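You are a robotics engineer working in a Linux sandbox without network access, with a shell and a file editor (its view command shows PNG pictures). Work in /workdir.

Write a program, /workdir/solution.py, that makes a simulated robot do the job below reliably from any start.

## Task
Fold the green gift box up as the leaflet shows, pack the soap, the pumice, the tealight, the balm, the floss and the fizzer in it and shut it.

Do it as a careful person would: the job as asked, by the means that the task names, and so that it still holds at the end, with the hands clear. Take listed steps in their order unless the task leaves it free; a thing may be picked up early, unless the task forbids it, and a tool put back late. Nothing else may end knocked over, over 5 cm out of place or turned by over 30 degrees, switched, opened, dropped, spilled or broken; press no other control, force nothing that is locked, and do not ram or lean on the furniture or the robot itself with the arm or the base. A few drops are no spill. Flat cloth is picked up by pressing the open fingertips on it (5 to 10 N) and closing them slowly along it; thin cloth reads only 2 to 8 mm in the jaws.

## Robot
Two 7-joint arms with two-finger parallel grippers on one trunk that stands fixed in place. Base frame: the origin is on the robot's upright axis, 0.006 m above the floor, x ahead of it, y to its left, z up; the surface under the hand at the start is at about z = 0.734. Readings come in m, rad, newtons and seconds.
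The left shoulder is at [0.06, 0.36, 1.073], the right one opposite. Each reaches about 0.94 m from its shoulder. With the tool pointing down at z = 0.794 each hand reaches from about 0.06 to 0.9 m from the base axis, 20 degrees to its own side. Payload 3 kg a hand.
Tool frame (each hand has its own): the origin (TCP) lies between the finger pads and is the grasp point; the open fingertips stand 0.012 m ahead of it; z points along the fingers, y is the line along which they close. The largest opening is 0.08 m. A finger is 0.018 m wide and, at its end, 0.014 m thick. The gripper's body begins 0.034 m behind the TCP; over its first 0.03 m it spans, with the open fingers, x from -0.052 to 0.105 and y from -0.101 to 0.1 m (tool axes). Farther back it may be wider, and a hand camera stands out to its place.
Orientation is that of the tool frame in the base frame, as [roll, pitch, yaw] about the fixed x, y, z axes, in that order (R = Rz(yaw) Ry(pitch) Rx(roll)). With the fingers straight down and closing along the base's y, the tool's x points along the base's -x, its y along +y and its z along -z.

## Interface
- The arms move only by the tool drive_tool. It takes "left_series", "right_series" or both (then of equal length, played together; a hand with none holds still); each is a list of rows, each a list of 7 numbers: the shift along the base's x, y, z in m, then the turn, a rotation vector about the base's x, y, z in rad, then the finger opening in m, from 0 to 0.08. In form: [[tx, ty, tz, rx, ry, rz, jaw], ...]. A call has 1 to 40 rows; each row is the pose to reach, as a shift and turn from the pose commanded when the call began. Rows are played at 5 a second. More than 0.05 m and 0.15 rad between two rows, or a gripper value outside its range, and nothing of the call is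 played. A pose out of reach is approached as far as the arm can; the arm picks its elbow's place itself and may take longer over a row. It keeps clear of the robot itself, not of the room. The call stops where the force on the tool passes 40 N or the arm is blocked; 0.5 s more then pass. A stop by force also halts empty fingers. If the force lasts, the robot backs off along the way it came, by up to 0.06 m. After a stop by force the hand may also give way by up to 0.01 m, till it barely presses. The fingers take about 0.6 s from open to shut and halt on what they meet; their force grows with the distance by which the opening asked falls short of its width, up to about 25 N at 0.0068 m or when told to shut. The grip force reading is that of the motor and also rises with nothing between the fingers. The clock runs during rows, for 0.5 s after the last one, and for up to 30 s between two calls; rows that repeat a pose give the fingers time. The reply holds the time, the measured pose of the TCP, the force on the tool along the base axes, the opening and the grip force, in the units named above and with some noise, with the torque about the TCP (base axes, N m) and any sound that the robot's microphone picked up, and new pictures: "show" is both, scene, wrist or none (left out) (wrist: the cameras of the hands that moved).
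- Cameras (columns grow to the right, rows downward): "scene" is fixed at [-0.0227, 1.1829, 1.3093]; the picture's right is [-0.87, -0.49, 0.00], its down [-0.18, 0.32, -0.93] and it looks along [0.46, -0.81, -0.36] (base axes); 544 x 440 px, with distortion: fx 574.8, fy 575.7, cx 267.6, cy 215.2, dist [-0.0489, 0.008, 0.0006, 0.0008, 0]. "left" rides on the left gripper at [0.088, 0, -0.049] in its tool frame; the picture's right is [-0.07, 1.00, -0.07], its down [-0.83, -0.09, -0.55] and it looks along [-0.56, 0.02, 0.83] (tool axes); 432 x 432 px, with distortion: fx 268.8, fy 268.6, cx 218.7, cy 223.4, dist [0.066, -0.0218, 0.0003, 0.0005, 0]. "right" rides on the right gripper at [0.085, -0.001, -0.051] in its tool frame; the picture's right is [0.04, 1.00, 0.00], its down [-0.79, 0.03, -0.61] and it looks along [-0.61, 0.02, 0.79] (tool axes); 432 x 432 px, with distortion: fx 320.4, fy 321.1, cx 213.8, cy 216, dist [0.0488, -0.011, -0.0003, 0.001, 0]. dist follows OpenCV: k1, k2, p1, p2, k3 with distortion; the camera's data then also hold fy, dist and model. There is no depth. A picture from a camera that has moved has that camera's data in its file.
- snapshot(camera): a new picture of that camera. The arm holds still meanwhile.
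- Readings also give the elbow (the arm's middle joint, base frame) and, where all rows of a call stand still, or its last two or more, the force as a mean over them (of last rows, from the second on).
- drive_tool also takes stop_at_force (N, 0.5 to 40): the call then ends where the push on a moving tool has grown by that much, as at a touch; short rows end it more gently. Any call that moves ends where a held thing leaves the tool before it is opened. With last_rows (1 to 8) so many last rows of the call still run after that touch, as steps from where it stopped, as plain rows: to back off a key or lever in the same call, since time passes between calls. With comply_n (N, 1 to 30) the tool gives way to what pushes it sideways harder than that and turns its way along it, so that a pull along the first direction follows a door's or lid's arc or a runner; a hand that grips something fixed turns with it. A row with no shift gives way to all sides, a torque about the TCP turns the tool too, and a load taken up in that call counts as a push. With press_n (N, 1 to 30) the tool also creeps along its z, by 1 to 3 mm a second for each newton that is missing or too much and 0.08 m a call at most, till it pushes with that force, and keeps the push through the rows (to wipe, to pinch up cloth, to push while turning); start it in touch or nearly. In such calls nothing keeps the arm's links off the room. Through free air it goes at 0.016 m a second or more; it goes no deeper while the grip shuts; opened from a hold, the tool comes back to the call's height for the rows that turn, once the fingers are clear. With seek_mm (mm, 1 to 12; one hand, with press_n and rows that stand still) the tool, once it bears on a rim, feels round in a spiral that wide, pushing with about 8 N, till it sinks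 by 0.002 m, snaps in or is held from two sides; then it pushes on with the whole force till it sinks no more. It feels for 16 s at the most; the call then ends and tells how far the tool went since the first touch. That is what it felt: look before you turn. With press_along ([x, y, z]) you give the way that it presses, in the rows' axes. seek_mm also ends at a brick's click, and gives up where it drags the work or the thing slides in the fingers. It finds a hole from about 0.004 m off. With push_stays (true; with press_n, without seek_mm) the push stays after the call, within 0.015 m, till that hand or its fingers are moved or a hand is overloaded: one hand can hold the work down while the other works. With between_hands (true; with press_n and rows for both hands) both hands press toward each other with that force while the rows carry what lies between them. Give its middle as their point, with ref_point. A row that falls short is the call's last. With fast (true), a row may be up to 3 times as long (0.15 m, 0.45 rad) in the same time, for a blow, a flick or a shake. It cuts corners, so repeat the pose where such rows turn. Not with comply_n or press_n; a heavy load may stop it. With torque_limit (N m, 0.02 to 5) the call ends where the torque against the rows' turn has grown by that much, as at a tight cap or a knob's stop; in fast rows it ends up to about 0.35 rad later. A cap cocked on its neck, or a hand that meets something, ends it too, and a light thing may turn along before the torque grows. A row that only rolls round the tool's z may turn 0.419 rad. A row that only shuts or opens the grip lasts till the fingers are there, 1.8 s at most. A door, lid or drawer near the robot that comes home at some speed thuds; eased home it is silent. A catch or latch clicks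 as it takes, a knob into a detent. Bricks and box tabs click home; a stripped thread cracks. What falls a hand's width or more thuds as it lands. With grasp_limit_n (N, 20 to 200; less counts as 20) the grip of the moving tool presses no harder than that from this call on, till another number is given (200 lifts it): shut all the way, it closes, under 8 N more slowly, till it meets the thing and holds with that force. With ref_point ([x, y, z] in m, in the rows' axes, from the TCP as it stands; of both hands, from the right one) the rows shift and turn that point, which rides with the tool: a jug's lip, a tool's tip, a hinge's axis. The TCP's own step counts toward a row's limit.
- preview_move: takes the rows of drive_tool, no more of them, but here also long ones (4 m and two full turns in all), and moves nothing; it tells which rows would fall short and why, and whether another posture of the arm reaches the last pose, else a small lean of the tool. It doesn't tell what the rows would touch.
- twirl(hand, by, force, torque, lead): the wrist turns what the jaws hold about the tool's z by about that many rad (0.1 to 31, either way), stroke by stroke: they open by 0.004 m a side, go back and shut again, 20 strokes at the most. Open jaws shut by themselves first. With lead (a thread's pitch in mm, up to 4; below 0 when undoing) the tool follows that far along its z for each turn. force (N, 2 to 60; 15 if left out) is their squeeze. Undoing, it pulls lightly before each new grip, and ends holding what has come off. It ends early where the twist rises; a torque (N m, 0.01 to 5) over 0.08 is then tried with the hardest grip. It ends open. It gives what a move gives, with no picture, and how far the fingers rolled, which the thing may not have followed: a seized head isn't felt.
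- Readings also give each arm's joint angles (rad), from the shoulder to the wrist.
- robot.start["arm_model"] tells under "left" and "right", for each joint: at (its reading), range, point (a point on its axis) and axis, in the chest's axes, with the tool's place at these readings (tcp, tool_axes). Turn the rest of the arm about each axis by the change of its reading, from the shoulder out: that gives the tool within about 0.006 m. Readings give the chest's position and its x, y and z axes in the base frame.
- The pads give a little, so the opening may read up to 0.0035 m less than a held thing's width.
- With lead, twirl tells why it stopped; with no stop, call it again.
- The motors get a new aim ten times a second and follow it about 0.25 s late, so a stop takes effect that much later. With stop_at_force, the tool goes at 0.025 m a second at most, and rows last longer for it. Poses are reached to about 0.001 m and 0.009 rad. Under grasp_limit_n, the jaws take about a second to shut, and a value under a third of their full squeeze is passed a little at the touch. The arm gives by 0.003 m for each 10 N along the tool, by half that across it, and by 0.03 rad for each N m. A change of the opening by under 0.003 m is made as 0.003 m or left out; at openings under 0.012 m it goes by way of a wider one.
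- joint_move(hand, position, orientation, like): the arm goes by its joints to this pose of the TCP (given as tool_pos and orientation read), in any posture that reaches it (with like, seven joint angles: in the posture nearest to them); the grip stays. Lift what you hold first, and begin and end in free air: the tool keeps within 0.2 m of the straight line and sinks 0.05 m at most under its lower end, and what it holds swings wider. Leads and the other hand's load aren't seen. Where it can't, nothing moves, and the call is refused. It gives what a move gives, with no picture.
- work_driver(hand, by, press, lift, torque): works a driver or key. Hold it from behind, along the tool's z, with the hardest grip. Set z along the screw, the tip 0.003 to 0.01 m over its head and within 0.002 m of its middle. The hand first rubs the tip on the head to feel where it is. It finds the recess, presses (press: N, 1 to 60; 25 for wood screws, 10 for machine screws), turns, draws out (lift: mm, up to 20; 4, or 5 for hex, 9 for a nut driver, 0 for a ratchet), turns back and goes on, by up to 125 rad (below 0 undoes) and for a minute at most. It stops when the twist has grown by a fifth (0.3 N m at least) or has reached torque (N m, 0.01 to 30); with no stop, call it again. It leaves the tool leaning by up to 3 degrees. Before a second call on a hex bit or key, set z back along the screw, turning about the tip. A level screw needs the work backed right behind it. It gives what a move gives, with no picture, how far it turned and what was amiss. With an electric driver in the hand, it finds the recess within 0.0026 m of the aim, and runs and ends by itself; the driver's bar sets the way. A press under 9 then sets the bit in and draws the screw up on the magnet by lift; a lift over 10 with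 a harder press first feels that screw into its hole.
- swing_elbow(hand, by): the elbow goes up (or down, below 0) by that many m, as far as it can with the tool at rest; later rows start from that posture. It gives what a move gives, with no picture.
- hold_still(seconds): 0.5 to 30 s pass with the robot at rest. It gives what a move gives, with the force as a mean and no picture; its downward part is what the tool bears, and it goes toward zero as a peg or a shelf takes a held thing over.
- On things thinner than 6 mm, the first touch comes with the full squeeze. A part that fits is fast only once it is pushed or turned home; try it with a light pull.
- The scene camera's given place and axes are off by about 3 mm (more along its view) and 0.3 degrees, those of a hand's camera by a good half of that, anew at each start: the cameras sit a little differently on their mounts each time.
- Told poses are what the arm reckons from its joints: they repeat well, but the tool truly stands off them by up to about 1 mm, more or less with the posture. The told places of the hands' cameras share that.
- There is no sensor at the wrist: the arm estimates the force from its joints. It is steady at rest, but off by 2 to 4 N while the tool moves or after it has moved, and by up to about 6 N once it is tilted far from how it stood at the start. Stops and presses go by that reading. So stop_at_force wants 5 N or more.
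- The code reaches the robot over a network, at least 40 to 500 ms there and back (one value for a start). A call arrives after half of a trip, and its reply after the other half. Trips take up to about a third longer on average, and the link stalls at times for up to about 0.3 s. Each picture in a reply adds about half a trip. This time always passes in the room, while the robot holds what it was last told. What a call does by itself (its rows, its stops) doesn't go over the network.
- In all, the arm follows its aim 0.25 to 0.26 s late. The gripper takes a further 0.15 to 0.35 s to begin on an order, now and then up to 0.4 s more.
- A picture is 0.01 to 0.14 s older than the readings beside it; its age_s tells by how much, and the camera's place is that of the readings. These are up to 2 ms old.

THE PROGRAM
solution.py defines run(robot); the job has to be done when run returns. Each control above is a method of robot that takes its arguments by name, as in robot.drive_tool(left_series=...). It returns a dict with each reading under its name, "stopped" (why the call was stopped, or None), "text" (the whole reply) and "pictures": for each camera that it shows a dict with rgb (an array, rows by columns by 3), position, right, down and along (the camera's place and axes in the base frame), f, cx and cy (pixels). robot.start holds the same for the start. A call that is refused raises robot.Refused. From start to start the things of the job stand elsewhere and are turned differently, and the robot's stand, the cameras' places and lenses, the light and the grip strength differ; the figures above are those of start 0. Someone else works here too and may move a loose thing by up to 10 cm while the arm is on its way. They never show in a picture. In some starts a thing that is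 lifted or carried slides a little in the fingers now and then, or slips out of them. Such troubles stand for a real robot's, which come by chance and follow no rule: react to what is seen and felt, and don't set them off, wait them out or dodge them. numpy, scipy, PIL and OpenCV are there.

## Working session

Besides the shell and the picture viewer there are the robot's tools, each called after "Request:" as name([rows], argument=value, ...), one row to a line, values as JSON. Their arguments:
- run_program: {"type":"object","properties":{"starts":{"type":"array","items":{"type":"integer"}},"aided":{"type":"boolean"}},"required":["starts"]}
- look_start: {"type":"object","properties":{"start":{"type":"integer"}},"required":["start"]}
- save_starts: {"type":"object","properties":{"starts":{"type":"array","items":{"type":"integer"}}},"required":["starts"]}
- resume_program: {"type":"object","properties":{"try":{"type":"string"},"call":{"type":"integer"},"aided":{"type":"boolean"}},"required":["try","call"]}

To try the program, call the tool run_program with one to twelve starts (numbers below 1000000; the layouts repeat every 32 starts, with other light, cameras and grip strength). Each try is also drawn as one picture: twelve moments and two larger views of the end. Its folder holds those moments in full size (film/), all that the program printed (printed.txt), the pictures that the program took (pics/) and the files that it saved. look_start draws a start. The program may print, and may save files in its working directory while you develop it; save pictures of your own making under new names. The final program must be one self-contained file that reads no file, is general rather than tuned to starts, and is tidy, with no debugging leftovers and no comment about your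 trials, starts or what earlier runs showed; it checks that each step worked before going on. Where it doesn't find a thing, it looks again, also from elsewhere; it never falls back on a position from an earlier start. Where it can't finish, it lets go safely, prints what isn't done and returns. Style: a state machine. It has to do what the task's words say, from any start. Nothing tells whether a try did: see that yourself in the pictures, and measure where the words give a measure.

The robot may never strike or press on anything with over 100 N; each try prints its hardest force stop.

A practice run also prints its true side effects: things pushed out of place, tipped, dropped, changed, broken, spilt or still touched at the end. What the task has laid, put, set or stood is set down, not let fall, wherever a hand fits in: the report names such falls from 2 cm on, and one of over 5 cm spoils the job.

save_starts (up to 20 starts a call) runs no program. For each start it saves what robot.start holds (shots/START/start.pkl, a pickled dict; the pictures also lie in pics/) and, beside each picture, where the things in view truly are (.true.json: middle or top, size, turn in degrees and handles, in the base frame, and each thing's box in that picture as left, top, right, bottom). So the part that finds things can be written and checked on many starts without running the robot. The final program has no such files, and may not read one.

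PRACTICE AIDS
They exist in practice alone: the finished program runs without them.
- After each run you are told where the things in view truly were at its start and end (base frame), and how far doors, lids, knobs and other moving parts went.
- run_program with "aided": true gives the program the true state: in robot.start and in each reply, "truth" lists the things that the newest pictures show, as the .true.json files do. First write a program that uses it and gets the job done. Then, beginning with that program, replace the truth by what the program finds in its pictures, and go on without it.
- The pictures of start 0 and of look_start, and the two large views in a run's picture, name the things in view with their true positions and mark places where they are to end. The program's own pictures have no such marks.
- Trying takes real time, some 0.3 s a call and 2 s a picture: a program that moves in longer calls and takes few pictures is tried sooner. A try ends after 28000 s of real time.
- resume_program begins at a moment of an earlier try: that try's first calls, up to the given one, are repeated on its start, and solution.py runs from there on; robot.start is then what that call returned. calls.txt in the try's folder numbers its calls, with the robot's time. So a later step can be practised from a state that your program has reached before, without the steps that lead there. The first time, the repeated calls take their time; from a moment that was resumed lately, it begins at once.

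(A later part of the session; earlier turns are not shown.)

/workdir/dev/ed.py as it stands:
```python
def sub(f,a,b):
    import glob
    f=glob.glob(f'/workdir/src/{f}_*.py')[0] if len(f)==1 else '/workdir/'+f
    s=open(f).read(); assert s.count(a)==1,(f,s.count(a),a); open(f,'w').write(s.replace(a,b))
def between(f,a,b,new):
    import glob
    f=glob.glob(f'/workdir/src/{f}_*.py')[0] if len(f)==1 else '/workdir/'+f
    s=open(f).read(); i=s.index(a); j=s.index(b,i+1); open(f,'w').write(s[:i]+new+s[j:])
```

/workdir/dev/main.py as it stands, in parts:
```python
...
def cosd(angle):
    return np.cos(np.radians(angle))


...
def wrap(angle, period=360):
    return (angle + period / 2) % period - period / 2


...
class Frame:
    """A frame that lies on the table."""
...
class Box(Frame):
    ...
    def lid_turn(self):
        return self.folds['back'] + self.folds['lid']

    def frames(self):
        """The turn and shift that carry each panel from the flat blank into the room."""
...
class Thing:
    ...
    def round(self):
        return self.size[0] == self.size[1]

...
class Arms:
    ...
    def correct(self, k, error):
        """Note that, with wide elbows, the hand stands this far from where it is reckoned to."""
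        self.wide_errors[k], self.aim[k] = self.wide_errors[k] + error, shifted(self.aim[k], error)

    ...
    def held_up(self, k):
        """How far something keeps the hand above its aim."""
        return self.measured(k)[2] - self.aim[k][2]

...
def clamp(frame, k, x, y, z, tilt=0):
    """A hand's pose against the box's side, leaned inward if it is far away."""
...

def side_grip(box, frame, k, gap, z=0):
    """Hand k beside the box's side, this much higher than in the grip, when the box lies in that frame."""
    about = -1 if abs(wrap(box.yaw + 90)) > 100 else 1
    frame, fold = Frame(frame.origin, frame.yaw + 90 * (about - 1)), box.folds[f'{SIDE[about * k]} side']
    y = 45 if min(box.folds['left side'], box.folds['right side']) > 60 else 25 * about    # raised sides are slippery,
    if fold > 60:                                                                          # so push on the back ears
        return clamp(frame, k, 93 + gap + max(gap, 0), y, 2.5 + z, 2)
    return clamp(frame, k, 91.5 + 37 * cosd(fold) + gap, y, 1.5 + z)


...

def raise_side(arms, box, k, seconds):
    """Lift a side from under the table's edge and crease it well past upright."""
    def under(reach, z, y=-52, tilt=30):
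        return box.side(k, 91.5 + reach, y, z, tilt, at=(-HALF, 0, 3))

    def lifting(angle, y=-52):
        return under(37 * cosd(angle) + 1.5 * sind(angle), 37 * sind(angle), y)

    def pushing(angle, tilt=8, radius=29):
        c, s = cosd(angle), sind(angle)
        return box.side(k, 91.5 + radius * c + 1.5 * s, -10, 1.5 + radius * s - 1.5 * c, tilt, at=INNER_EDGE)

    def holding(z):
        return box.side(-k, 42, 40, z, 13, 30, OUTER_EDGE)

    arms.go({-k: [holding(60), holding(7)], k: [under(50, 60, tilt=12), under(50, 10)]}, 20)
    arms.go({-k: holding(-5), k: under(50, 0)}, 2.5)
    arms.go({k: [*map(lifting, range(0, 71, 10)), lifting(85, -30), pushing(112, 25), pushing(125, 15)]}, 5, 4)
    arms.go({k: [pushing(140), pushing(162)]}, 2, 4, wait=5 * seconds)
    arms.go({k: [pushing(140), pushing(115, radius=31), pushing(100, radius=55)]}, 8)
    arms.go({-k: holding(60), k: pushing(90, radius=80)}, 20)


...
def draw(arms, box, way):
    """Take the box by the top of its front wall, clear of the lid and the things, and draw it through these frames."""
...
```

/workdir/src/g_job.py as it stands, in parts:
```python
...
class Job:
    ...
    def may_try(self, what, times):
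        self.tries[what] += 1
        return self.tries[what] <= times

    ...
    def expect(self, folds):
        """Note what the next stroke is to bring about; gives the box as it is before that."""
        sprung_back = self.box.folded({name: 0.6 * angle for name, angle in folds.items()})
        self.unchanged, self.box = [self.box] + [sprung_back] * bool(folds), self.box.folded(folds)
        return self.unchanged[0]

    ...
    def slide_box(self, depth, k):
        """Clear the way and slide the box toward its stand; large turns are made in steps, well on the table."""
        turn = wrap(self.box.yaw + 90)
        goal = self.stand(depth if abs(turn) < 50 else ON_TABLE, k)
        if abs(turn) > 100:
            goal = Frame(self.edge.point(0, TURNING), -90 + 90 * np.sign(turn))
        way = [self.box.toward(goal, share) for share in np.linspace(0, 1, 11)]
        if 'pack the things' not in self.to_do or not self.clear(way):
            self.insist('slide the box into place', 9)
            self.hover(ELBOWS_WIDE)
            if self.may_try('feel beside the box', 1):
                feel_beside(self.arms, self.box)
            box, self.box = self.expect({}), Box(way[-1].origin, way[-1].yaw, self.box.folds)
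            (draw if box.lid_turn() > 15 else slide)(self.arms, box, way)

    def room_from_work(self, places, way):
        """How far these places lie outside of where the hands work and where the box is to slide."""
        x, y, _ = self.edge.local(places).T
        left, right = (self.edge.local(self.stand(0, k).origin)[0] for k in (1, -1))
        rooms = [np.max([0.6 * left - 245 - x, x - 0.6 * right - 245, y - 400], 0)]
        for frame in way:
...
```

```bash
cd /workdir; cat dev/d; dev/d 083_start326 60 78; echo; dev/d 083_start338 74 98; echo; dev/d 083_start334 88 187 q; grep -n "^> raise_sides" runs/083_start334/log.txt runs/083_start338/log.txt
```

```text
#!/bin/bash
# d run from to [q]
awk -v a=$2 -v b=$3 '$1>=a && $1<=b' /workdir/runs/$1*/detail.txt | if [ -n "$4" ]; then cat; else sed 's/ q\[[^]]*\]//g'; fi | sed 's/  */ /g' | cut -c1-220
60 carry 1585 |[0.6 0.4 0.4] F[0 1 0] w32.5 |[ 0.3 0.2 -0.1] F[ 2 -1 0] w79.8 
61 set_down 1118 |[0.5 0.2 1.1] F[1 2 3] w32.5 |[ 0.1 0.1 -0.1] F[ 2 -1 0] w79.8 
62 set_down 1125 |[ 0.3 -0.1 0.3] F[0 2 1] w48.3 |[ 0.2 0.2 -0.1] F[ 2 -1 0] w79.8 
63 carry 1590 |[-0.1 0.2 0.3] F[-1 1 0] w48.3 |[ 0.3 0.2 -0.1] F[2 0 0] w79.8 
64 travel 716 |[ 0.3 -0. -0.1] F[0 2 1] w80.1 |[-0.3 0.7 0. ] F[2 0 0] w79.8 
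66 travel 716 |[ 0.1 0.3 -0.2] F[ 0 1 -1] w80.1 |[ 0.7 0.6 -0.2] F[1 0 1] w59.8 
68 take 1572 |[ 0.1 0.1 -0.2] F[ 0 1 -1] w80.1 |[-0. -0.1 -0.2] F[0 0 2] w59.8 
69 take 1576 |[ 0.1 0.1 -0.2] F[ 0 1 -1] w80.1 |[-0.1 -0.1 -0.1] F[0 0 2] w41.3 
70 carry 1585 |[ 0.3 -0. -0.3] F[0 1 0] w80.1 |[ 0.2 0.7 -0. ] F[2 0 0] w41.3 
71 set_down 1118 |[0. 0. 0.] F[-1 1 1] w80.1 |[0. 0. 0.] F[0 0 4] w40.6 
72 set_down 1120 |[-0.3 0. -0.1] F[-1 1 1] w80.1 |[-0.4 -0.1 0. ] F[1 0 0] w0.0 
73 let_go 1597 |[-0.3 0.1 -0.1] F[-1 1 1] w80.1 |[-0.4 0. 0.1] F[1 0 0] w0.0 
74 let_go 1610 |[-0.3 0.1 -0.1] F[0 1 1] w80.1 |[-0.4 0. 0. ] F[1 0 0] w0.0 
75 let_go 1610 |[-0.3 0.1 -0.1] F[-1 1 1] w80.1 |[-0.4 0. 0.1] F[1 0 0] w24.8 
76 let_go 1615 |[-0.3 0.1 -0.1] F[-1 1 1] w80.1 |[-0.4 -0.1 0.1] F[1 0 0] w24.8 
77 let_go 1615 |[-0.2 0. -0.1] F[0 2 0] w80.1 |[-0.6 0. -0.1] F[1 0 0] w24.8 
78 travel 716 |[-0.6 -0.1 0.3] F[1 1 0] w80.1 |[-0.4 -0.4 -0.1] F[ 2 0 -1] w79.4 

74 carry 1590 |[-0.2 -0.2 -0.1] F[0 1 0] w50.5 |[-0.4 -0.1 0.4] F[0 1 0] w79.7 
75 travel 716 |[ 0.3 -0. 0.7] F[1 1 0] w79.9 |[ 0.1 0.1 -0.5] F[-1 0 0] w79.7 
78 travel 716 |[0.6 0.3 0.5] F[0 1 0] w79.9 |[-0.1 0.6 0.3] F[0 0 0] w79.7 
81 feel_beside 773 |[ 0.2 -0.3 0.2] F[-1 0 1] w0.0 |[-0.6 -0. 0. ] F[ 0 0 -1] w0.0 
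82 feel_beside 773 |[-0.6 -0.4 0. ] F[-1 2 0] w0.0 |[-0.8 -0.1 0.2] F[0 1 1] w0.0 
83 feel_beside 773 |[0. 0. 0.] F[-1 1 0] w0.0 |[0. 0. 0.] F[ 0 -1 -1] w6.5 
84 let_go 1610 |[0. 0. 0.] F[0 1 0] w25.1 |[ 0. -0.1 0.1] F[ 0 -1 -1] w0.0 
85 let_go 1610 |[0. 0. 0.] F[-1 1 0] w25.1 |[ 0. -0.1 0.1] F[ 0 -1 -1] w25.1 
86 let_go 1615 |[-0.6 -0.5 0. ] F[ 0 0 -1] w25.1 |[ 0. -0.1 0.1] F[ 0 -1 -1] w25.1 
87 let_go 1615 |[ 0. 0.3 -0.2] F[ 0 0 -1] w25.1 |[-0.1 -0. -0.5] F[-1 -1 -2] w25.1 
88 travel 716 |[-0.2 -0.5 -0.3] F[1 1 1] w79.7 |[ 0. 0.2 -0.8] F[-1 0 -1] w79.9 
91 travel 716 |[-0.2 -0.3 -0.6] F[0 0 0] w79.7 |[-0.3 -0.3 -0.8] F[ 0 1 -1] w79.9 
92 slide 782 |[ 0.2 -0.5 -0.7] F[ 0 -1 0] w0.0 |[-0.5 0.2 0.1] F[ 1 -1 0] w0.0 
93 slide 782 |[-0.1 0.3 -0.5] F[-1 0 1] w0.0 |[-0.3 -0. -0.6] F[-1 -1 0] w0.0 
94 slide 782 |[ 0.4 0.3 -0.2] F[0 0 1] w0.0 |[-0.5 0.3 0. ] F[-1 1 0] w0.0 
95 slide 782 |[1.3 2.9 0. ] F[2 5 0] w0.0 |[-0.6 -1.9 -0.4] F[-3 -6 0] w0.0 
96 slide 783 |[ 0.9 2.1 -0.6] F[0 6 0] w0.0 |[ 0.4 -2.8 -0.8] F[-1 -6 -1] w0.0 
97 slide 785 |[0.3 0.2 0.1] F[-1 0 1] w0.0 |[-0.2 0.1 -0.2] F[ 1 0 -2] w0.0 
98 slide 785 |[-0.1 0.8 0.1] F[-1 0 -1] w0.0 |[-0.6 -0.4 -0.5] F[ 0 0 -2] w0.0 

88 travel 716 |[ 0.7 0.7 -0.2] F[-1 1 -1] w79.8 q[11, 15, 12, 118, -4, 47, -62] |[-0. -1.5 0.5] F[-1 0 1] w80.1 q[13, 20, 14, 111, -7, 50, -62] 
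91 feel_beside 773 |[ 0.3 0. -0.3] F[-2 1 1] w0.0 q[-40, 61, 64, 111, -67, 58, -32] |[-0.6 0.2 -0.2] F[-1 2 1] w0.0 q[-32, 61, 62, 106, -65, 59, -31] 
92 feel_beside 773 |[-0.1 -1. -0.5] F[0 2 1] w0.0 q[-37, 66, 59, 108, -72, 55, -31] |[ 0. 1. -0.4] F[-2 -1 2] w0.0 q[-29, 66, 57, 103, -69, 55, -30] 
93 feel_beside 773 |[ 0.3 -0.3 2.7] F[-2 3 8] w0.0 q[-37, 66, 59, 108, -73, 55, -30] |[0.2 0.4 3.3] F[-3 -2 8] w0.0 q[-28, 66, 57, 103, -70, 55, -30] 
94 slide 782 |[ 0.4 0.3 -0.4] F[0 0 0] w0.0 q[-41, 61, 65, 111, -68, 59, -32] |[-0.8 0.3 -0.2] F[1 1 2] w0.0 q[-32, 61, 63, 106, -66, 59, -31] 
95 slide 782 |[ 0.3 -0.1 -0.1] F[0 0 2] w0.0 q[-37, 65, 59, 108, -72, 55, -31] |[-0.1 0.9 0. ] F[-2 -2 3] w0.0 q[-29, 66, 58, 103, -70, 55, -30] 
96 slide 782 |[ 0.1 0.4 -0.4] F[0 1 1] w0.0 q[-37, 66, 58, 108, -72, 54, -31] |[-0.5 1.1 0.1] F[0 0 1] w0.0 q[-28, 66, 57, 103, -70, 55, -30] 
97 slide 782 |[ 1.2 2.7 -0.2] F[-1 7 2] w0.0 q[-36, 66, 59, 107, -73, 55, -30] |[ 0.8 -2.5 -0.1] F[-2 -8 0] w0.0 q[-27, 67, 57, 102, -70, 55, -30] 
98 slide 783 |[-3.2 -0.7 -1.1] F[-8 2 0] w0.0 q[-14, 61, 55, 110, -69, 51, 79] |[ 2.8 -0.7 1.3] F[7 1 2] w0.0 q[2, 87, 60, 45, -70, 67, -136] 
99 slide 785 |[ 0.2 0.3 -0.3] F[0 1 1] w0.0 q[-14, 61, 55, 111, -69, 50, 80] |[-0.8 0.5 -0.3] F[-1 -1 1] w0.0 q[3, 87, 59, 44, -71, 65, -136] 
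100 slide 785 |[-0.1 0.2 -0.3] F[-1 0 1] w0.0 q[-18, 56, 62, 114, -64, 54, 79] |[-0.4 -0.1 -0. ] F[ 0 -2 2] w0.0 q[-2, 80, 60, 53, -71, 66, -133] 
101 travel 716 |[ 0.1 0.2 -0.2] F[0 1 1] w79.8 q[-31, 61, 78, 97, -62, 76, -28] |[ 0.3 -0.4 -0.3] F[-2 0 0] w80.1 q[-40, 51, 73, 104, -53, 68, -42] 
104 travel 716 |[ 0.6 0.6 -0.2] F[0 1 1] w79.8 q[-31, 61, 78, 97, -62, 76, -28] |[ 0.8 -0. -0.3] F[-2 0 0] w80.1 q[-40, 51, 73, 104, -53, 68, -42] 
105 slide 782 |[0. 0. 0.] F[-1 1 1] w0.0 q[-9, 74, 68, 69, -76, 76, -90] |[0. 0. 0.] F[0 0 1] w0.0 q[-27, 44, 61, 118, -52, 50, 33] 
106 let_go 1610 |[ 0.1 -0.1 -0.1] F[-1 1 1] w25.0 q[-9, 74, 68, 69, -76, 76, -90] |[ 0.4 -0.2 0.1] F[1 0 2] w0.0 q[-27, 44, 61, 118, -52, 50, 33] 
107 let_go 1610 |[ 0.1 -0.1 -0.1] F[-1 1 1] w25.0 q[-9, 74, 68, 69, -76, 76, -90] |[ 0.4 -0.2 0.1] F[1 0 2] w25.0 q[-27, 44, 61, 118, -52, 50, 33] 
108 let_go 1615 |[0. 0. 0.] F[-1 1 1] w25.0 q[-9, 74, 68, 69, -76, 76, -90] |[0. 0. 0.] F[1 0 2] w25.0 q[-27, 44, 61, 118, -52, 50, 33] 
109 let_go 1615 |[0. 0. 0.] F[-1 1 1] w25.0 q[-9, 74, 68, 69, -76, 76, -90] |[0. 0. 0.] F[ 1 -1 2] w25.0 q[-27, 44, 61, 118, -52, 50, 33] 
110 travel 716 |[-0.3 -0.1 0.1] F[0 0 2] w79.8 q[-39, 60, 80, 103, -62, 75, -30] |[-0.1 0.2 0.3] F[ 0 -1 -1] w79.6 q[-33, 52, 71, 100, -53, 69, -39] 
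113 travel 716 |[ 0. -0.3 0.2] F[-1 1 1] w79.8 q[-30, 61, 78, 97, -62, 76, -28] |[-0.1 0.2 0.2] F[ 0 -1 1] w79.6 q[-40, 51, 73, 104, -53, 69, -42] 
116 travel 716 |[-0.1 -0.6 0.2] F[-1 0 1] w79.8 q[-30, 61, 78, 97, -62, 76, -28] |[0.2 0.2 0.2] F[0 0 2] w79.6 q[-40, 51, 73, 104, -53, 69, -42] 
117 slide 782 |[0. 0. 0.] F[0 1 1] w0.0 q[-9, 73, 67, 70, -74, 76, -86] |[0. 0. 0.] F[-2 0 0] w0.0 q[-29, 45, 63, 117, -52, 53, 25] 
118 let_go 1610 |[-0.2 -0.4 1.2] F[0 1 1] w25.0 q[-9, 73, 67, 70, -74, 76, -86] |[ 0.1 -0.1 0.3] F[-2 1 1] w0.0 q[-29, 45, 63, 117, -52, 53, 25] 
119 let_go 1610 |[-0.2 -0.4 1.2] F[0 1 1] w25.0 q[-9, 73, 67, 70, -74, 76, -86] |[ 0.2 -0.1 0.3] F[-2 1 0] w25.0 q[-29, 45, 63, 117, -52, 53, 25] 
120 let_go 1615 |[-0.5 0.2 1.2] F[-2 0 0] w25.0 q[-10, 71, 72, 71, -74, 81, -86] |[ 0.1 -0.2 0.3] F[-1 0 0] w25.0 q[-29, 45, 63, 117, -52, 53, 25] 
121 let_go 1615 |[0. 0. 0.] F[-2 0 0] w25.0 q[-10, 71, 72, 71, -74, 81, -86] |[0. 0. 0.] F[-2 -1 1] w25.0 q[-29, 45, 63, 117, -52, 53, 25] 
122 travel 716 |[ 0.2 0.7 -0.1] F[0 1 0] w80.1 q[-39, 60, 80, 103, -62, 75, -29] |[-0.4 0.3 0.3] F[-1 1 1] w80.1 q[-33, 52, 72, 100, -53, 69, -39] 
125 travel 716 |[ 0.2 -0.2 -0. ] F[ 0 0 -1] w80.1 q[-31, 61, 78, 97, -62, 76, -27] |[-0.3 0.2 0.3] F[-2 0 0] w80.1 q[-40, 51, 73, 104, -53, 68, -42] 
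128 travel 716 |[ 0.2 -0.1 0.1] F[ 0 0 -1] w80.1 q[-31, 61, 78, 97, -62, 76, -27] |[-0.3 0.4 0.2] F[-3 0 0] w80.1 q[-40, 51, 73, 104, -53, 68, -42] 
129 slide 782 |[0. 0. 0.] F[-1 0 1] w0.0 q[-9, 74, 68, 70, -76, 76, -89] |[0. 0. 0.] F[-2 -1 3] w0.0 q[-27, 45, 61, 118, -53, 51, 34] 
130 let_go 1610 |[ 0. -0.1 0.1] F[0 0 1] w25.0 q[-9, 74, 68, 70, -76, 76, -89] |[ 0.4 -0.5 -0.1] F[0 0 2] w0.0 q[-28, 45, 61, 118, -53, 52, 34] 
131 let_go 1610 |[ 0. -0.2 0.1] F[0 0 1] w25.0 q[-9, 74, 68, 70, -76, 76, -89] |[ 0.4 -0.5 -0.1] F[0 0 2] w25.0 q[-28, 45, 61, 118, -53, 52, 34] 
132 let_go 1615 |[0. 0. 0.] F[0 0 1] w25.0 q[-9, 74, 68, 70, -76, 76, -89] |[0. 0. 0.] F[0 0 2] w25.0 q[-28, 45, 61, 118, -53, 52, 34] 
133 let_go 1615 |[0. 0. 0.] F[0 0 1] w25.0 q[-9, 74, 68, 70, -76, 76, -89] |[0. 0. 0.] F[0 0 2] w25.0 q[-28, 45, 61, 118, -53, 52, 34] 
134 travel 716 |[-0.7 0.1 -0.5] F[-1 -1 0] w79.6 q[-39, 60, 80, 103, -62, 75, -30] |[-0.3 0.3 -0. ] F[-2 0 1] w80.1 q[-34, 53, 72, 101, -54, 69, -39] 
137 travel 716 |[-0.3 -0.6 0.4] F[-1 1 0] w79.6 q[-30, 61, 78, 97, -62, 76, -28] |[-0.1 -0.6 -0. ] F[-1 1 1] w80.1 q[-41, 51, 73, 104, -53, 68, -43] 
140 travel 716 |[-0.2 -0.4 0.4] F[-1 1 0] w79.6 q[-30, 61, 78, 97, -62, 76, -28] |[ 0.3 0.1 -0. ] F[-1 1 2] w80.1 q[-40, 51, 73, 104, -53, 68, -43] 
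141 slide 782 |[0. 0. 0.] F[-1 1 2] w0.0 q[-8, 74, 67, 69, -75, 76, -89] |[0. 0. 0.] F[-1 -1 0] w0.0 q[-28, 45, 61, 118, -52, 50, 34] 
142 let_go 1610 |[ 0.3 -0.1 1.4] F[0 1 1] w25.0 q[-8, 74, 67, 69, -75, 76, -89] |[ 0. -0.1 0.2] F[-1 -1 0] w0.0 q[-28, 45, 61, 118, -52, 50, 33] 
143 let_go 1610 |[ 0.3 -0.1 1.4] F[-1 1 1] w25.0 q[-8, 74, 67, 69, -75, 76, -89] |[ 0. -0.1 0.2] F[-1 -1 0] w25.0 q[-28, 45, 61, 118, -52, 50, 33] 
144 let_go 1615 |[0. 0. 0.] F[-1 1 1] w25.0 q[-8, 74, 67, 69, -75, 76, -89] |[0. 0. 0.] F[-1 -1 0] w25.0 q[-28, 45, 61, 118, -52, 50, 33] 
145 let_go 1615 |[0. 0. 0.] F[-1 1 0] w25.0 q[-8, 74, 67, 69, -75, 76, -89] |[0. 0. 0.] F[-2 -2 0] w25.0 q[-39, 65, 81, 116, -71, 71, 41] 
146 travel 716 |[-0.4 -0.1 -0.3] F[1 1 1] w80.1 q[-39, 59, 80, 103, -62, 74, -30] |[-0.4 0.9 -0.7] F[ 0 -1 2] w79.6 q[-37, 70, 86, 99, -71, 83, -33] 
150 travel 716 |[-0.5 0.1 -0.1] F[0 0 2] w80.1 q[-31, 61, 78, 97, -62, 76, -28] |[ 0.4 -0.4 0.1] F[-1 0 1] w79.6 q[-41, 52, 74, 104, -54, 69, -42] 
153 travel 716 |[-0.3 -0.5 0.1] F[0 0 2] w80.1 q[-30, 61, 78, 97, -62, 76, -28] |[0.5 0.2 0.1] F[ 0 -1 1] w79.6 q[-41, 52, 74, 104, -54, 69, -42] 
154 slide 782 |[0. 0. 0.] F[-1 2 0] w0.0 q[-9, 74, 68, 69, -75, 76, -89] |[0. 0. 0.] F[1 1 1] w0.0 q[-28, 46, 62, 118, -54, 52, 34] 
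155 let_go 1610 |[-0.4 0.5 0. ] F[-2 1 0] w25.0 q[-9, 74, 68, 70, -75, 76, -89] |[0.1 0. 0. ] F[0 1 1] w0.0 q[-28, 46, 62, 118, -54, 52, 34] 
156 let_go 1610 |[-0.4 0.5 0.1] F[-2 1 0] w25.0 q[-9, 74, 68, 70, -75, 76, -89] |[0.1 0. 0. ] F[0 1 1] w25.0 q[-28, 46, 62, 118, -54, 52, 34] 
157 let_go 1615 |[0. 0. 0.] F[-2 1 0] w25.0 q[-9, 74, 68, 70, -75, 76, -89] |[0. 0. 0.] F[1 1 1] w25.0 q[-28, 46, 62, 118, -54, 52, 34] 
158 let_go 1615 |[0. 0. 0.] F[-2 1 1] w25.0 q[-9, 74, 68, 70, -75, 76, -89] |[0. 0. 0.] F[-1 0 0] w25.0 q[-39, 67, 81, 116, -72, 73, 41] 
159 travel 716 |[-0. 0.3 0.1] F[0 0 2] w80.1 q[-39, 59, 80, 103, -62, 75, -30] |[-0.5 -0.6 0.2] F[-1 1 1] w79.3 q[-37, 71, 87, 99, -72, 84, -32] 
163 travel 716 |[-0.1 -0.5 0.1] F[-2 2 0] w80.1 q[-30, 60, 77, 97, -61, 75, -28] |[ 0.1 -0.5 0.2] F[-1 1 1] w79.3 q[-41, 52, 74, 104, -54, 69, -42] 
166 travel 716 |[-0.1 -0.1 -0. ] F[-2 2 0] w80.1 q[-30, 60, 77, 97, -61, 75, -28] |[-0. -0.2 0.2] F[-1 1 0] w79.3 q[-41, 52, 74, 104, -54, 69, -42] 
167 slide 782 |[-0.3 -0.6 0.8] F[-1 1 0] w0.0 q[2, 84, 65, 50, -80, 66, -129] |[ 0.3 -0.4 0.5] F[0 0 2] w0.0 q[-17, 44, 54, 120, -54, 44, 73] 
168 slide 782 |[-0.2 -0.1 0.8] F[-1 1 2] w0.0 q[5, 89, 62, 44, -80, 62, -130] |[ 0.6 -0.1 -0.7] F[-2 1 1] w0.0 q[-12, 50, 47, 118, -60, 41, 76] 
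169 slide 782 |[-0.4 -0.2 0.3] F[-2 1 3] w0.0 q[6, 89, 62, 43, -80, 62, -130] |[0.7 0. 0.3] F[-2 1 2] w0.0 q[-12, 51, 47, 117, -61, 40, 76] 
170 slide 782 |[2.4 1.3 1.4] F[6 0 1] w0.0 q[5, 89, 62, 44, -78, 64, -131] |[-2.8 0.5 -0.1] F[-9 0 2] w0.0 q[-11, 51, 47, 116, -60, 41, 75] 
171 slide 783 |[-0.1 -0. 1.7] F[0 0 4] w0.0 q[-36, 69, 62, 108, -76, 58, -24] |[ 0.2 -0.4 0.4] F[-1 0 1] w0.0 q[-28, 62, 54, 106, -66, 51, -33] 
172 slide 785 |[-0.2 -0.2 0.3] F[-1 0 1] w0.0 q[-37, 69, 62, 109, -77, 58, -25] |[ 0. -0.4 -0. ] F[1 2 1] w0.0 q[-30, 62, 54, 107, -67, 51, -33] 
173 slide 785 |[ 0.5 -0.1 0.7] F[-2 3 0] w0.0 q[-41, 64, 68, 112, -72, 62, -26] |[ 0.3 -1. -0.1] F[ 0 -1 1] w0.0 q[-33, 56, 59, 109, -61, 54, -36] 
174 travel 716 |[-0.2 0.3 0.6] F[-2 0 1] w80.1 q[-39, 58, 79, 103, -60, 74, -30] |[-0. -0.5 0.7] F[-2 -2 1] w80.1 q[-32, 50, 69, 101, -51, 67, -40] 
177 travel 716 |[-0.1 0.3 0.2] F[-2 -1 2] w80.1 q[-39, 58, 79, 103, -60, 74, -31] |[-0. -0.6 0.2] F[-1 -2 2] w80.1 q[-32, 50, 69, 100, -51, 67, -40] 
180 travel 716 |[-0.1 0.3 0.2] F[-2 -1 2] w80.1 q[-39, 58, 79, 103, -60, 74, -31] |[ 0.2 -0.6 0.2] F[-1 -1 2] w80.1 q[-32, 50, 69, 100, -51, 67, -40] 
181 slide 782 |[-0.1 -0.4 -0.1] F[-2 1 1] w0.0 q[-29, 74, 68, 87, -71, 70, -77] |[-0.9 0.1 0.3] F[0 0 4] w0.0 q[-29, 47, 58, 122, -59, 46, 15] 
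182 slide 782 |[-0.1 0.1 0.5] F[-1 1 1] w0.0 q[-27, 78, 64, 85, -74, 67, -76] |[ 0.1 0.6 -0.4] F[-1 0 2] w0.0 q[-24, 52, 50, 120, -64, 42, 17] 
183 slide 782 |[-0.5 -0.4 0.1] F[-1 0 1] w0.0 q[-27, 79, 64, 84, -75, 66, -76] |[0.3 0.2 0.4] F[0 0 1] w0.0 q[-23, 52, 50, 119, -64, 42, 18] 
184 slide 782 |[1.7 2.8 0.7] F[ 3 5 -1] w0.0 q[-27, 78, 64, 85, -75, 66, -75] |[-0.1 -2.1 -0.5] F[-6 -5 5] w0.0 q[-22, 53, 50, 118, -64, 43, 17] 
185 slide 783 |[0.4 2.3 0.1] F[ 0 7 -1] w0.0 q[-40, 66, 63, 119, -80, 56, -17] |[ 0.4 -2.7 -0.4] F[ 0 -5 2] w0.0 q[-31, 56, 53, 118, -68, 46, -27] 
186 slide 785 |[ 0.1 -0.3 0.2] F[ 0 -1 1] w0.0 q[-42, 67, 63, 120, -80, 56, -18] |[0.1 0.4 0.1] F[-2 0 2] w0.0 q[-32, 56, 53, 118, -68, 45, -27] 
187 slide 785 |[-0.1 -0.3 0.8] F[-2 0 1] w0.0 q[-46, 62, 70, 123, -74, 60, -20] |[-0. -0.3 0.2] F[-1 -1 1] w0.0 q[-37, 49, 60, 122, -62, 48, -31] 
runs/083_start334/log.txt:12:> raise_sides 84 t145  box sup 0.78 err [-1.1 -0.7] -0.2 at [-22. 147.] 178 
runs/083_start334/log.txt:15:> raise_sides 100 t179  box sup 0.84 err [-0.2 -1. ] 0.0 at [  0. 139.] -93 
runs/083_start334/log.txt:20:> raise_sides 109 t194  box sup 0.85 err [-0.3 -1. ] 0.0 at [  0. 139.] -93 
runs/083_start334/log.txt:23:> raise_sides 121 t210  box sup 0.84 err [-0.3 -0.8] 0.0 at [  0. 139.] -93 
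runs/083_start334/log.txt:28:> raise_sides 133 t225  box sup 0.88 err [-0.3 -1. ] 0.0 at [  0. 139.] -93 
runs/083_start334/log.txt:33:> raise_sides 145 t242  box sup 0.84 err [-0.3 -1.2] 0.0 at [  1. 139.] -93 
runs/083_start334/log.txt:38:> raise_sides 158 t260  box sup 0.86 err [-0.1 -1. ] 0.0 at [  0. 139.] -93 
runs/083_start334/log.txt:40:> raise_sides 173 t285  box sup 0.84 err [-0.9 -0.4] 0.3 at [-35.  98.] -40 
runs/083_start334/log.txt:42:> raise_sides 187 t305  box sup 0.80 err [-0.9 -0.7] 0.4 at [ 1. 25.] -0 
runs/083_start334/log.txt:44:> raise_sides 199 t339  box sup 0.84 err [-0.8 -0.8] 0.1 at [ 2. 25.] 1 ls 92/92 lfe -33/-32 lbe -30/-32
runs/083_start334/log.txt:46:> raise_sides 210 t372  box sup 0.85 err [-1.1 -0.8] -0.2 at [ 2. 25.] 0 ls 92/92 lfe -33/-32 lbe -30/-32 rs 92/91 rfe -28/-29 rbe -29/-29
runs/083_start338/log.txt:10:> raise_sides 74 t110  box sup 0.81 err [0.2 0.1] 0.5 at [-25. 123.] -29 
runs/083_start338/log.txt:12:> raise_sides 87 t138  box sup 0.81 err [0.2 0.6] 0.5 at [-25. 123.] -29 
runs/083_start338/log.txt:14:> raise_sides 98 t156  box sup 0.72 err [-0.9  0.6] -0.0 at [ 0. 25.] -0 
runs/083_start338/log.txt:16:> raise_sides 110 t188  box sup 0.83 err [-0.6  0.3] 0.4 at [ 0. 25.] 0 ls 94/93 lfe -40/-37 lbe -37/-37
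runs/083_start338/log.txt:18:> raise_sides 121 t220  box sup 0.89 err [-0.3 -0.1] -0.0 at [-0. 25.] -0 ls 94/93 lfe -40/-37 lbe -37/-37 rs 95/93 rfe -38/-37 rbe -38/-37
```

```bash
cd /workdir; sed -n 60,80p runs/083_start326/calls.txt | cut -c1-260; sed -n 74,90p runs/083_start338/calls.txt | cut -c1-260
```

```text
60 95.2 s drive_tool
61 97.9 s drive_tool
62 99.8 s drive_tool
63 101.3 s drive_tool
64 104.8 s drive_tool
65 105.0 s snapshot
66 108.0 s drive_tool
67 108.2 s snapshot
68 111.3 s drive_tool
69 113.2 s drive_tool
70 115.0 s drive_tool
71 117.2 s drive_tool
72 118.8 s drive_tool
73 120.3 s drive_tool
74 121.8 s drive_tool
75 123.7 s drive_tool
76 124.8 s drive_tool
77 128.6 s drive_tool
78 131.7 s drive_tool
79 131.9 s snapshot
80 132.2 s snapshot
74 110.2 s drive_tool
75 113.1 s drive_tool
76 113.2 s snapshot
77 113.4 s snapshot
78 114.9 s drive_tool
79 117.8 s joint_move
80 121.4 s joint_move
81 123.4 s drive_tool
82 125.3 s drive_tool
83 127.1 s drive_tool
84 128.9 s drive_tool
85 130.8 s drive_tool
86 134.6 s drive_tool
87 138.5 s drive_tool
88 140.3 s drive_tool
89 140.4 s snapshot
90 140.6 s snapshot
```

```bash
cd /workdir/dev && python - <<'E'
from ed import *
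between('e',"def side_grip(","def raise_side(",'''def side_grip(box, frame, k, gap, z=0, share=1):
    """Hand k beside the box that lies in this frame: z higher than in the grip, and by this share of the way round."""
    about = -1 if abs(wrap(box.yaw + 90)) > 100 else 1
    frame, fold = Frame(frame.origin, share * wrap(frame.yaw + 90 * about) - 90), box.folds[f'{SIDE[about * k]} side']
    y = 45 if min(box.folds['left side'], box.folds['right side']) > 60 else 25 * about    # raised sides are slippery,
    if fold > 60:                                                                          # so push on the back ears
        return clamp(frame, k, 93 + gap + max(gap, 0), y, 2.5 + z, 2)
    return clamp(frame, k, 91.5 + 37 * cosd(fold) + gap, y, 1.5 + z)


def come_beside(arms, box):
    """Bring the hands over either side of the box, by an arc that keeps the arms apart."""
    arms.go({k: [side_grip(box, box, k, 12, 130, 0.5), side_grip(box, box, k, 8, 60)] for k in SIDE})


def feel_beside(arms, box):
    """Touch the table beside the box, to learn the hands' exact heights."""
    for z, step in ((5, 12), (-4.5, 1.6)):
        arms.go({k: side_grip(box, box, k, 8, z) for k in SIDE}, step, wait=1)
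    for k in SIDE:
        if abs(3 - arms.held_up(k)) < 2:
            arms.correct(k, vec(0, 0, 3 - arms.held_up(k)))


def slide(arms, box, way):
    """Take the box between both hands and slide it through these frames."""
    for gap, z, step in ((8, 6, 12), (8, 0, 2), (-1.8, 0, 3)):
        arms.go({k: side_grip(box, way[0], k, gap, z) for k in SIDE}, step)
    arms.go({k: [side_grip(box, frame, k, -1.8) for frame in way] for k in SIDE}, 11, 3.5, wait=1)
    arms.go({k: side_grip(box, way[-1], k, 7, 1.5) for k in SIDE}, 5)
    arms.go({k: [side_grip(box, way[-1], k, 9, 60), side_grip(box, way[-1], k, 12, 130, 0.5)] for k in SIDE})


''')
sub('g',"""            if self.may_try('feel beside the box', 1):
                feel_beside(self.arms, self.box)
            box, self.box = self.expect({}), Box(way[-1].origin, way[-1].yaw, self.box.folds)
            (draw if box.lid_turn() > 15 else slide)(self.arms, box, way)
""","""            box, self.box = self.expect({}), Box(way[-1].origin, way[-1].yaw, self.box.folds)
            if box.lid_turn() > 15:
                return draw(self.arms, box, way)
            come_beside(self.arms, box)
            if self.may_try('feel beside the box', 1):
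                feel_beside(self.arms, box)
            slide(self.arms, box, way)
""")
E
cd /workdir; grep -n "def slide_box" -A22 src/g_job.py
```

```text
345:    def slide_box(self, depth, k):
346-        """Clear the way and slide the box toward its stand; large turns are made in steps, well on the table."""
347-        turn = wrap(self.box.yaw + 90)
348-        goal = self.stand(depth if abs(turn) < 50 else ON_TABLE, k)
349-        if abs(turn) > 100:
350-            goal = Frame(self.edge.point(0, TURNING), -90 + 90 * np.sign(turn))
351-        way = [self.box.toward(goal, share) for share in np.linspace(0, 1, 11)]
352-        if 'pack the things' not in self.to_do or not self.clear(way):
353-            self.insist('slide the box into place', 9)
354-            self.hover(ELBOWS_WIDE)
355-            box, self.box = self.expect({}), Box(way[-1].origin, way[-1].yaw, self.box.folds)
356-            if box.lid_turn() > 15:
357-                return draw(self.arms, box, way)
358-            come_beside(self.arms, box)
359-            if self.may_try('feel beside the box', 1):
360-                feel_beside(self.arms, box)
361-            slide(self.arms, box, way)
362-
363-    def room_from_work(self, places, way):
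364-        """How far these places lie outside of where the hands work and where the box is to slide."""
365-        x, y, _ = self.edge.local(places).T
366-        left, right = (self.edge.local(self.stand(0, k).origin)[0] for k in (1, -1))
367-        rooms = [np.max([0.6 * left - 245 - x, x - 0.6 * right - 245, y - 400], 0)]
```

```bash
cd /workdir; dev/use "resume=('083_start334',84),until='turn_ears',margin=True"; sed -n 1,200p dev/kin.py | head -90; cat dev/k9.py
```

```text
from main import *
import pickle
np.set_printoptions(precision=2,suppress=True,linewidth=200)
def rot(a,t):
    K=np.array([[0,-a[2],a[1]],[a[2],0,-a[0]],[-a[1],a[0],0]]); return np.eye(3)+np.sin(t)*K+(1-np.cos(t))*K@K
class Kin:
    def __init__(s,start,h):
        m=start['arm_model'][h]; s.q0=np.array(m['at']); s.lim=np.array(m['range']); c=np.array(start['chest position'])
        s.P=np.array(m['point'])+c; s.A=unit(np.array(m['axis'])); s.tcp=np.array(m['tcp'])+c; s.R=np.array(m['tool_axes']).T
    def fk(s,q):
        R=np.eye(3); t=np.zeros(3); P=[];A=[]
        for i in range(7):
            P.append(R@s.P[i]+t); A.append(R@s.A[i]); r=rot(s.A[i],q[i]-s.q0[i]); t=t+R@(s.P[i]-r@s.P[i]); R=R@r
        p=R@s.tcp+t; P=np.array(P);A=np.array(A)
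        return p,R@s.R,np.r_[np.cross(A,p-P).T,A.T],P,A
    def solve(s,q,pose,like=None):
        q=q.copy(); p1=pose[:3]/1000; R1=axes(pose)
        for it in range(300 if like is not None else 60):
            p,R,J,_,_=s.fk(q); e=np.r_[p1-p,Rotation.from_matrix(R1@R.T).as_rotvec()]
            if like is None and np.linalg.norm(e)<3e-4: break
            free=np.ones(7)
            for _ in range(3):
                Jf=J*free; dq=Jf.T@np.linalg.solve(Jf@Jf.T+1e-5*np.eye(6),e)
                bad=((q<=s.lim[:,0]+1e-6)&(dq<0))|((q>=s.lim[:,1]-1e-6)&(dq>0))
                if not bad.any(): break
                free[bad]=0
            if like is not None: n=np.linalg.svd(J)[2][-1]; dq=dq+0.3*n*(n@(like-q))
            if np.linalg.norm(dq)<1e-4: break
            q=np.clip(q+dq*min(1,0.15/np.abs(dq).max()),*s.lim.T)
        return q,np.linalg.norm(e)
    def balls(s,q):
        p,R,J,P,A=s.fk(q); z=R[:,2]; w7=p-0.207*z; t=np.linspace(0,1,7)[:,None]
        return np.r_[P[3]+t*(P[4]-P[3]),[(P[4]+w7)/2,w7-0.02*z,w7+0.04*z,w7+0.09*z]]
ST=pickle.load(open('/workdir/shots/2/start.pkl','rb')); KIN={k:Kin(ST,h) for k,h in SIDE.items()}
class Air(Arms):
    def __init__(s,aim,like):
        s.aim=dict(aim); s.sounds=''; s.q={k:KIN[k].solve(np.radians(like),aim[k],np.radians(like))[0] for k in SIDE}; s.log=[]
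    def measured(s,k): return s.aim[k]
    def play(s,rows,options):
        for r in rows:
            e=0; dq=0
            if all(np.allclose(r[k][:6],s.aim[k][:6]) for k in r): s.aim.update(r); continue
            for k in r: q,ek=KIN[k].solve(s.q[k],r[k]); e=max(e,ek); dq=max(dq,np.abs(q-s.q[k]).max()); s.q[k]=q
            s.aim.update(r); a,b=(KIN[k].balls(s.q[k]) for k in SIDE); D=1000*np.linalg.norm(a[:,None]-b,axis=2)
            s.log.append((np.degrees([s.q[-1],s.q[1]]),e,np.degrees(dq),min(D[:8].min(),D[:,:8].min()),D[8:,8:].min()))
def hover(b):
    f=Frame(b.point(0,50),b.yaw); return {k:leaned(k,f.side(k,110,0,195,0,80),f.origin) for k in SIDE}
def all_strokes():
    o=dict(back=33,flap=56)
    return [('side L',25,{},lambda a,b:raise_side(a,b,-1,0)),('ears R',108,{},lambda a,b:fold_ears(a,b,1,[-1,1])),('roll',108,{},lambda a,b:roll_front(a,b,-1)),('lock',108,{},lambda a,b:lock_front(a,b,-1)),
      ('wing',108,{},lambda a,b:crease_wing(a,b,1)),('flap',108,dict(back=44),lambda a,b:crease_flap(a,b,-1)),('shut',108,o,lambda a,b:(lower_lid(a,b,1),tuck_flap(a,b,1),press_lid(a,b,1)))]
def report(a):
    Q=np.array([l[0] for l in a.log]); lim=np.degrees(KIN[1].lim); m=np.minimum(Q-lim[:,0],lim[:,1]-Q).min((0,1)); r=np.array([l[1:] for l in a.log])
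    return f"lim q{m.argmin()+1}:{m.min():3.0f} q6>{Q[...,5].min():3.0f} dq{r[:,1].max():3.0f} arm{r[:,2].min():4.0f} ax{r[:,3].min():4.0f}"+(' SHORT' if r[:,0].max()>2e-3 else '      ')
class Rec(Arms):
    def __init__(s,aim): s.aim=dict(aim); s.sounds=''; s.rows=[dict(aim)]; s.tags=['']
    def measured(s,k): return s.aim[k]
    def play(s,rows,options):
        import sys; f=sys._getframe(2)
        for r in rows:
            same=all(np.allclose(r[k][:6],s.aim[k][:6]) for k in r); s.aim.update(r)
            if not same: s.rows.append(dict(s.aim)); s.tags.append(f'{f.f_code.co_name}:{f.f_lineno-f.f_code.co_firstlineno}')
def record(b,f):
    a=Rec(hover(b)); f(a,b); a.travel(hover(b),b.origin[2]+110); return a
def family(k,p,arcs,like=(15,0,10,140,0,42,-60)):
    K=KIN[k]; q0=K.solve(np.radians(like),p,np.radians(like))[0]; out=[]
    for arc in arcs:
        q=q0.copy(); last=np.array([-1,0,1,0,0,0,0.])
        for _ in range(int(abs(arc)/10)):
            n=np.linalg.svd(K.fk(q)[2])[2][-1]; n*=np.sign(n@last); last=n; q=K.solve(q+np.radians(10)*np.sign(arc)*n,p)[0]
        out.append(q)
    return out
def follow(k,rows,q):
    K=KIN[k]; Q=[];E=[]; last=None
    for r in rows:
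        if r[k] is not last: q,e=K.solve(q,r[k]); last=r[k]
        Q.append(q);E.append(e)
    Q=np.array(Q); m=np.degrees(np.minimum(Q-K.lim[:,0],K.lim[:,1]-Q))
    return Q,np.array(E),m
def cell(Q,E,m): return f"{'X' if E.max()>2e-3 else ' '}{m.min(0).argmin()+1}:{m.min():2.0f}/{np.degrees(np.abs(np.diff(Q,axis=0))).max():2.0f}"
RAD=np.array([60,55,55,32,30,30,50,50,50,45,45,45,45,45,30,30,30,30,30,30,20,20])
BN='elb f1 f2 bar1 bar2 bar3 w5 h1 h2 l6 top a1 a2 a3 hand hand hand hand hand grip cam cam'.split()
def spheres(k,q):
    p,R,J,P,A=KIN[k].fk(q); p=p*1000;P=P*1000; x,y,z=R.T; w7=p-207*z; f=A[4]*k; s=A[5]*k; W=P[4]; g=(x-k*y)/2**.5
    return np.array([P[3],W-330*f,W-250*f,W-190*f+55*s,W-130*f+85*s,W-70*f+95*s,W,W+40*s,W+80*s,(W+w7)/2,w7-40*z,w7,w7+40*z,w7+80*z]+[p-68*z+u*y for u in(-75,-38,0,38,75)]+[w7+82*z+60*g,p-52*z+88*x,p-75*z+55*x])
def clear(qa,qb):
    D=np.linalg.norm(spheres(-1,qa)[:,None]-spheres(1,qb),axis=2)-RAD[:,None]-RAD; i,j=np.unravel_index(D.argmin(),D.shape); return D.min(),BN[i],BN[j]
def sph(k,Q): return np.array([spheres(k,q) for q in Q])
def clears(A,B): return (np.linalg.norm(A[:,:,None]-B[:,None],axis=3)-RAD[:,None]-RAD).min((1,2))
def swivel(k,q):
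from kin import *
S={s[0]:s for s in all_strokes()}
for name,k in (('side L',-1),('ears R',1),('roll',-1),('shut',-1),('shut',1),('wing',1)):
  _,depth,folds,f=S[name]; o=[]
  for ex in (325,350,375,400):
    for yaw in (-7,7):
      for lat in range(0,161,20):
        E=Frame((ex,0,745),-90-k*yaw); b=Box(E.point(-k*lat,depth),E.yaw).folded(folds); a=record(b,f); Q=follow(k,a.rows,swivelled(k,a.rows[0][k],54))[0]
        if min(own(k,q)[0] for q in Q[np.argsort(-Q[:,3])[:12]])>=35: break
      o.append(f'{ex},{yaw}: {lat} d{np.linalg.norm(from_shoulder(k,E.point(k*(240-lat),-30))):.0f};')
  print(name,k,*o)
```

Request:
resume_program(try="083_start334", call=84, aided=true)

```text
start 334: the program ran to its end; ended at 292 s after 77 calls; force stops 0; side effects: gift hangs over the edge; picture: runs/084_start334/film.png
truly, at the start (base frame, m): green gift box middle [0.658, 0.029, 0.742], turned 91.0 degrees; soap middle [0.807, -0.185, 0.75], turned -36.0 degrees; green gift box inside top [0.656, 0.029, 0.744], turned 91.0 degrees; pumice middle [0.647, 0.226, 0.75], turned -170.0 degrees; tealight middle [0.692, -0.32, 0.749], turned 51.0 degrees; balm middle [0.565, 0.241, 0.75], turned 11.0 degrees; floss middle [0.776, 0.305, 0.749], turned 130.0 degrees; fizzer middle [0.673, -0.192, 0.75], turned -7.0 degrees; green gift box left back ear middle [0.577, -0.083, 0.742], turned to 0.0 degrees (shut 90.0, open 0.0); green gift box left side middle [0.659, -0.082, 0.742], turned to 0.0 degrees (shut 90.0, open 0.0); green gift box left lid wing middle [0.495, -0.074, 0.742], turned to 0.0 degrees (shut 90.0, open 0.0); green gift box right side middle [0.656, 0.139, 0.742], turned to -0.0 degrees (shut 90.0, open 0.0); green gift box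 right back ear middle [0.574, 0.138, 0.742], turned to 0.0 degrees (shut 90.0, open 0.0); green gift box right front ear middle [0.74, 0.14, 0.742], turned to 0.0 degrees (shut 90.0, open 0.0); green gift box left front ear middle [0.743, -0.081, 0.742], turned to 0.0 degrees (shut 90.0, open 0.0); green gift box back wall middle [0.574, 0.028, 0.742], turned to -0.0 degrees (shut 90.0, open 0.0)
truly, at the end (base frame, m): green gift box middle [0.539, 0.001, 0.742], turned -88.0 degrees; soap middle [0.774, -0.369, 0.75], turned -36.0 degrees; green gift box inside top [0.54, 0.001, 0.744], turned -88.0 degrees; pumice middle [0.67, 0.282, 0.75], turned -170.0 degrees; tealight middle [0.692, -0.32, 0.749], turned 51.0 degrees; balm middle [0.578, 0.294, 0.75], turned 11.0 degrees; floss middle [0.776, 0.305, 0.749], turned 130.0 degrees; fizzer middle [0.607, -0.346, 0.75], turned -6.0 degrees; green gift box left back ear middle [0.612, 0.107, 0.762], turned to -35.9 degrees (shut 90.0, open 0.0); green gift box right back ear middle [0.622, -0.098, 0.761], turned to -30.8 degrees (shut 90.0, open 0.0); green gift box left side middle [0.535, 0.091, 0.762], turned to 92.8 degrees (shut 90.0, open 0.0); green gift box right side middle [0.543, -0.09, 0.762], turned to 91.3 degrees (shut 90.0, open 0.0); green gift box left front ear middle [0.455, 0.101, 0.762], turned to -35.9 degrees (shut 90.0, open 0.0); green gift box right front ear middle [0.462, -0.106, 0.762], turned to -30.8 degrees (shut 90.0, open 0.0); green gift box back wall middle [0.622, 0.004, 0.742], turned to -0.0 degrees (shut 90.0, open 0.0); green gift box left lid wing middle [0.698, 0.109, 0.742], turned to 0.0 degrees (shut 90.0, open 0.0)
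truly, parts that move: green gift box left back ear turns from 90 (shut) to 0 (open) degrees: 0 at the start, -65.5 to 0.1 on the way, -35.9 at the end; green gift box left side turns from 90 (shut) to 0 (open) degrees: 0 at the start, -0.1 to 156.3 on the way, 92.8 at the end; green gift box left lid wing turns from 90 (shut) to 0 (open) degrees: 0 at the start, 0 to 0 on the way, 0 at the end; green gift box right side turns from 90 (shut) to 0 (open) degrees: -0 at the start, -0 to 154 on the way, 91.3 at the end; green gift box right back ear turns from 90 (shut) to 0 (open) degrees: 0 at the start, -57.8 to 0.1 on the way, -30.8 at the end; green gift box right front ear turns from 90 (shut) to 0 (open) degrees: 0 at the start, -57.9 to 0.1 on the way, -30.8 at the end; green gift box left front ear turns from 90 (shut) to 0 (open) degrees: 0 at the start, -65.6 to 0.1 on the way, -35.9 at the end; green gift box back wall turns from 90 (shut) to 0 (open) degrees: -0 at the start, -0.1 to -0 on the way, -0 at the end
```

```bash
cd /workdir; cat runs/084_start334/log.txt
```

```text
> raise_sides 84 t145  box sup 0.78 err [-0.9 -0.7] -0.2 at [-22. 147.] 178 
 [-1 err [-0.6 -0.5 -0.4]] [1 err [-0.3  0.5 -0.3]]  feel_beside  F 10 10 
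  slide  F 10 8 
> raise_sides 99 t178  box sup 0.84 err [-0.8 -0.9] 0.0 at [  0. 140.] -93 
  slide  F 7 4 
> raise_sides 110 t201  box sup 0.82 err [-0.6 -0.1] 0.4 at [-36.  69.] -30 
  slide  F 7 6 
> raise_sides 125 t221  box sup 0.80 err [-0.9 -0.6] 0.5 at [ 1. 25.] -0 
  raise_side -1 F 10 22 
> raise_sides 142 t255  box sup 0.84 err [-1.1 -0.4] -0.1 at [ 2. 25.] 0 ls 94/93 lfe -37/-36 lbe -34/-36
  raise_side 1 F 19 10 
> raise_sides 158 t289  box sup 0.86 err [-1. -1.] 0.6 at [ 1. 27.] -0 ls 93/93 lfe -37/-36 lbe -34/-36 rs 93/91 rfe -30/-31 rbe -32/-31
end 161 291 cpu 6
```

```bash
cd /workdir; dev/use ""; cat solution.py
```

```text
import sys; sys.path.insert(0,'/workdir/dev')
import shim
def run(robot): shim.run(robot,)
```

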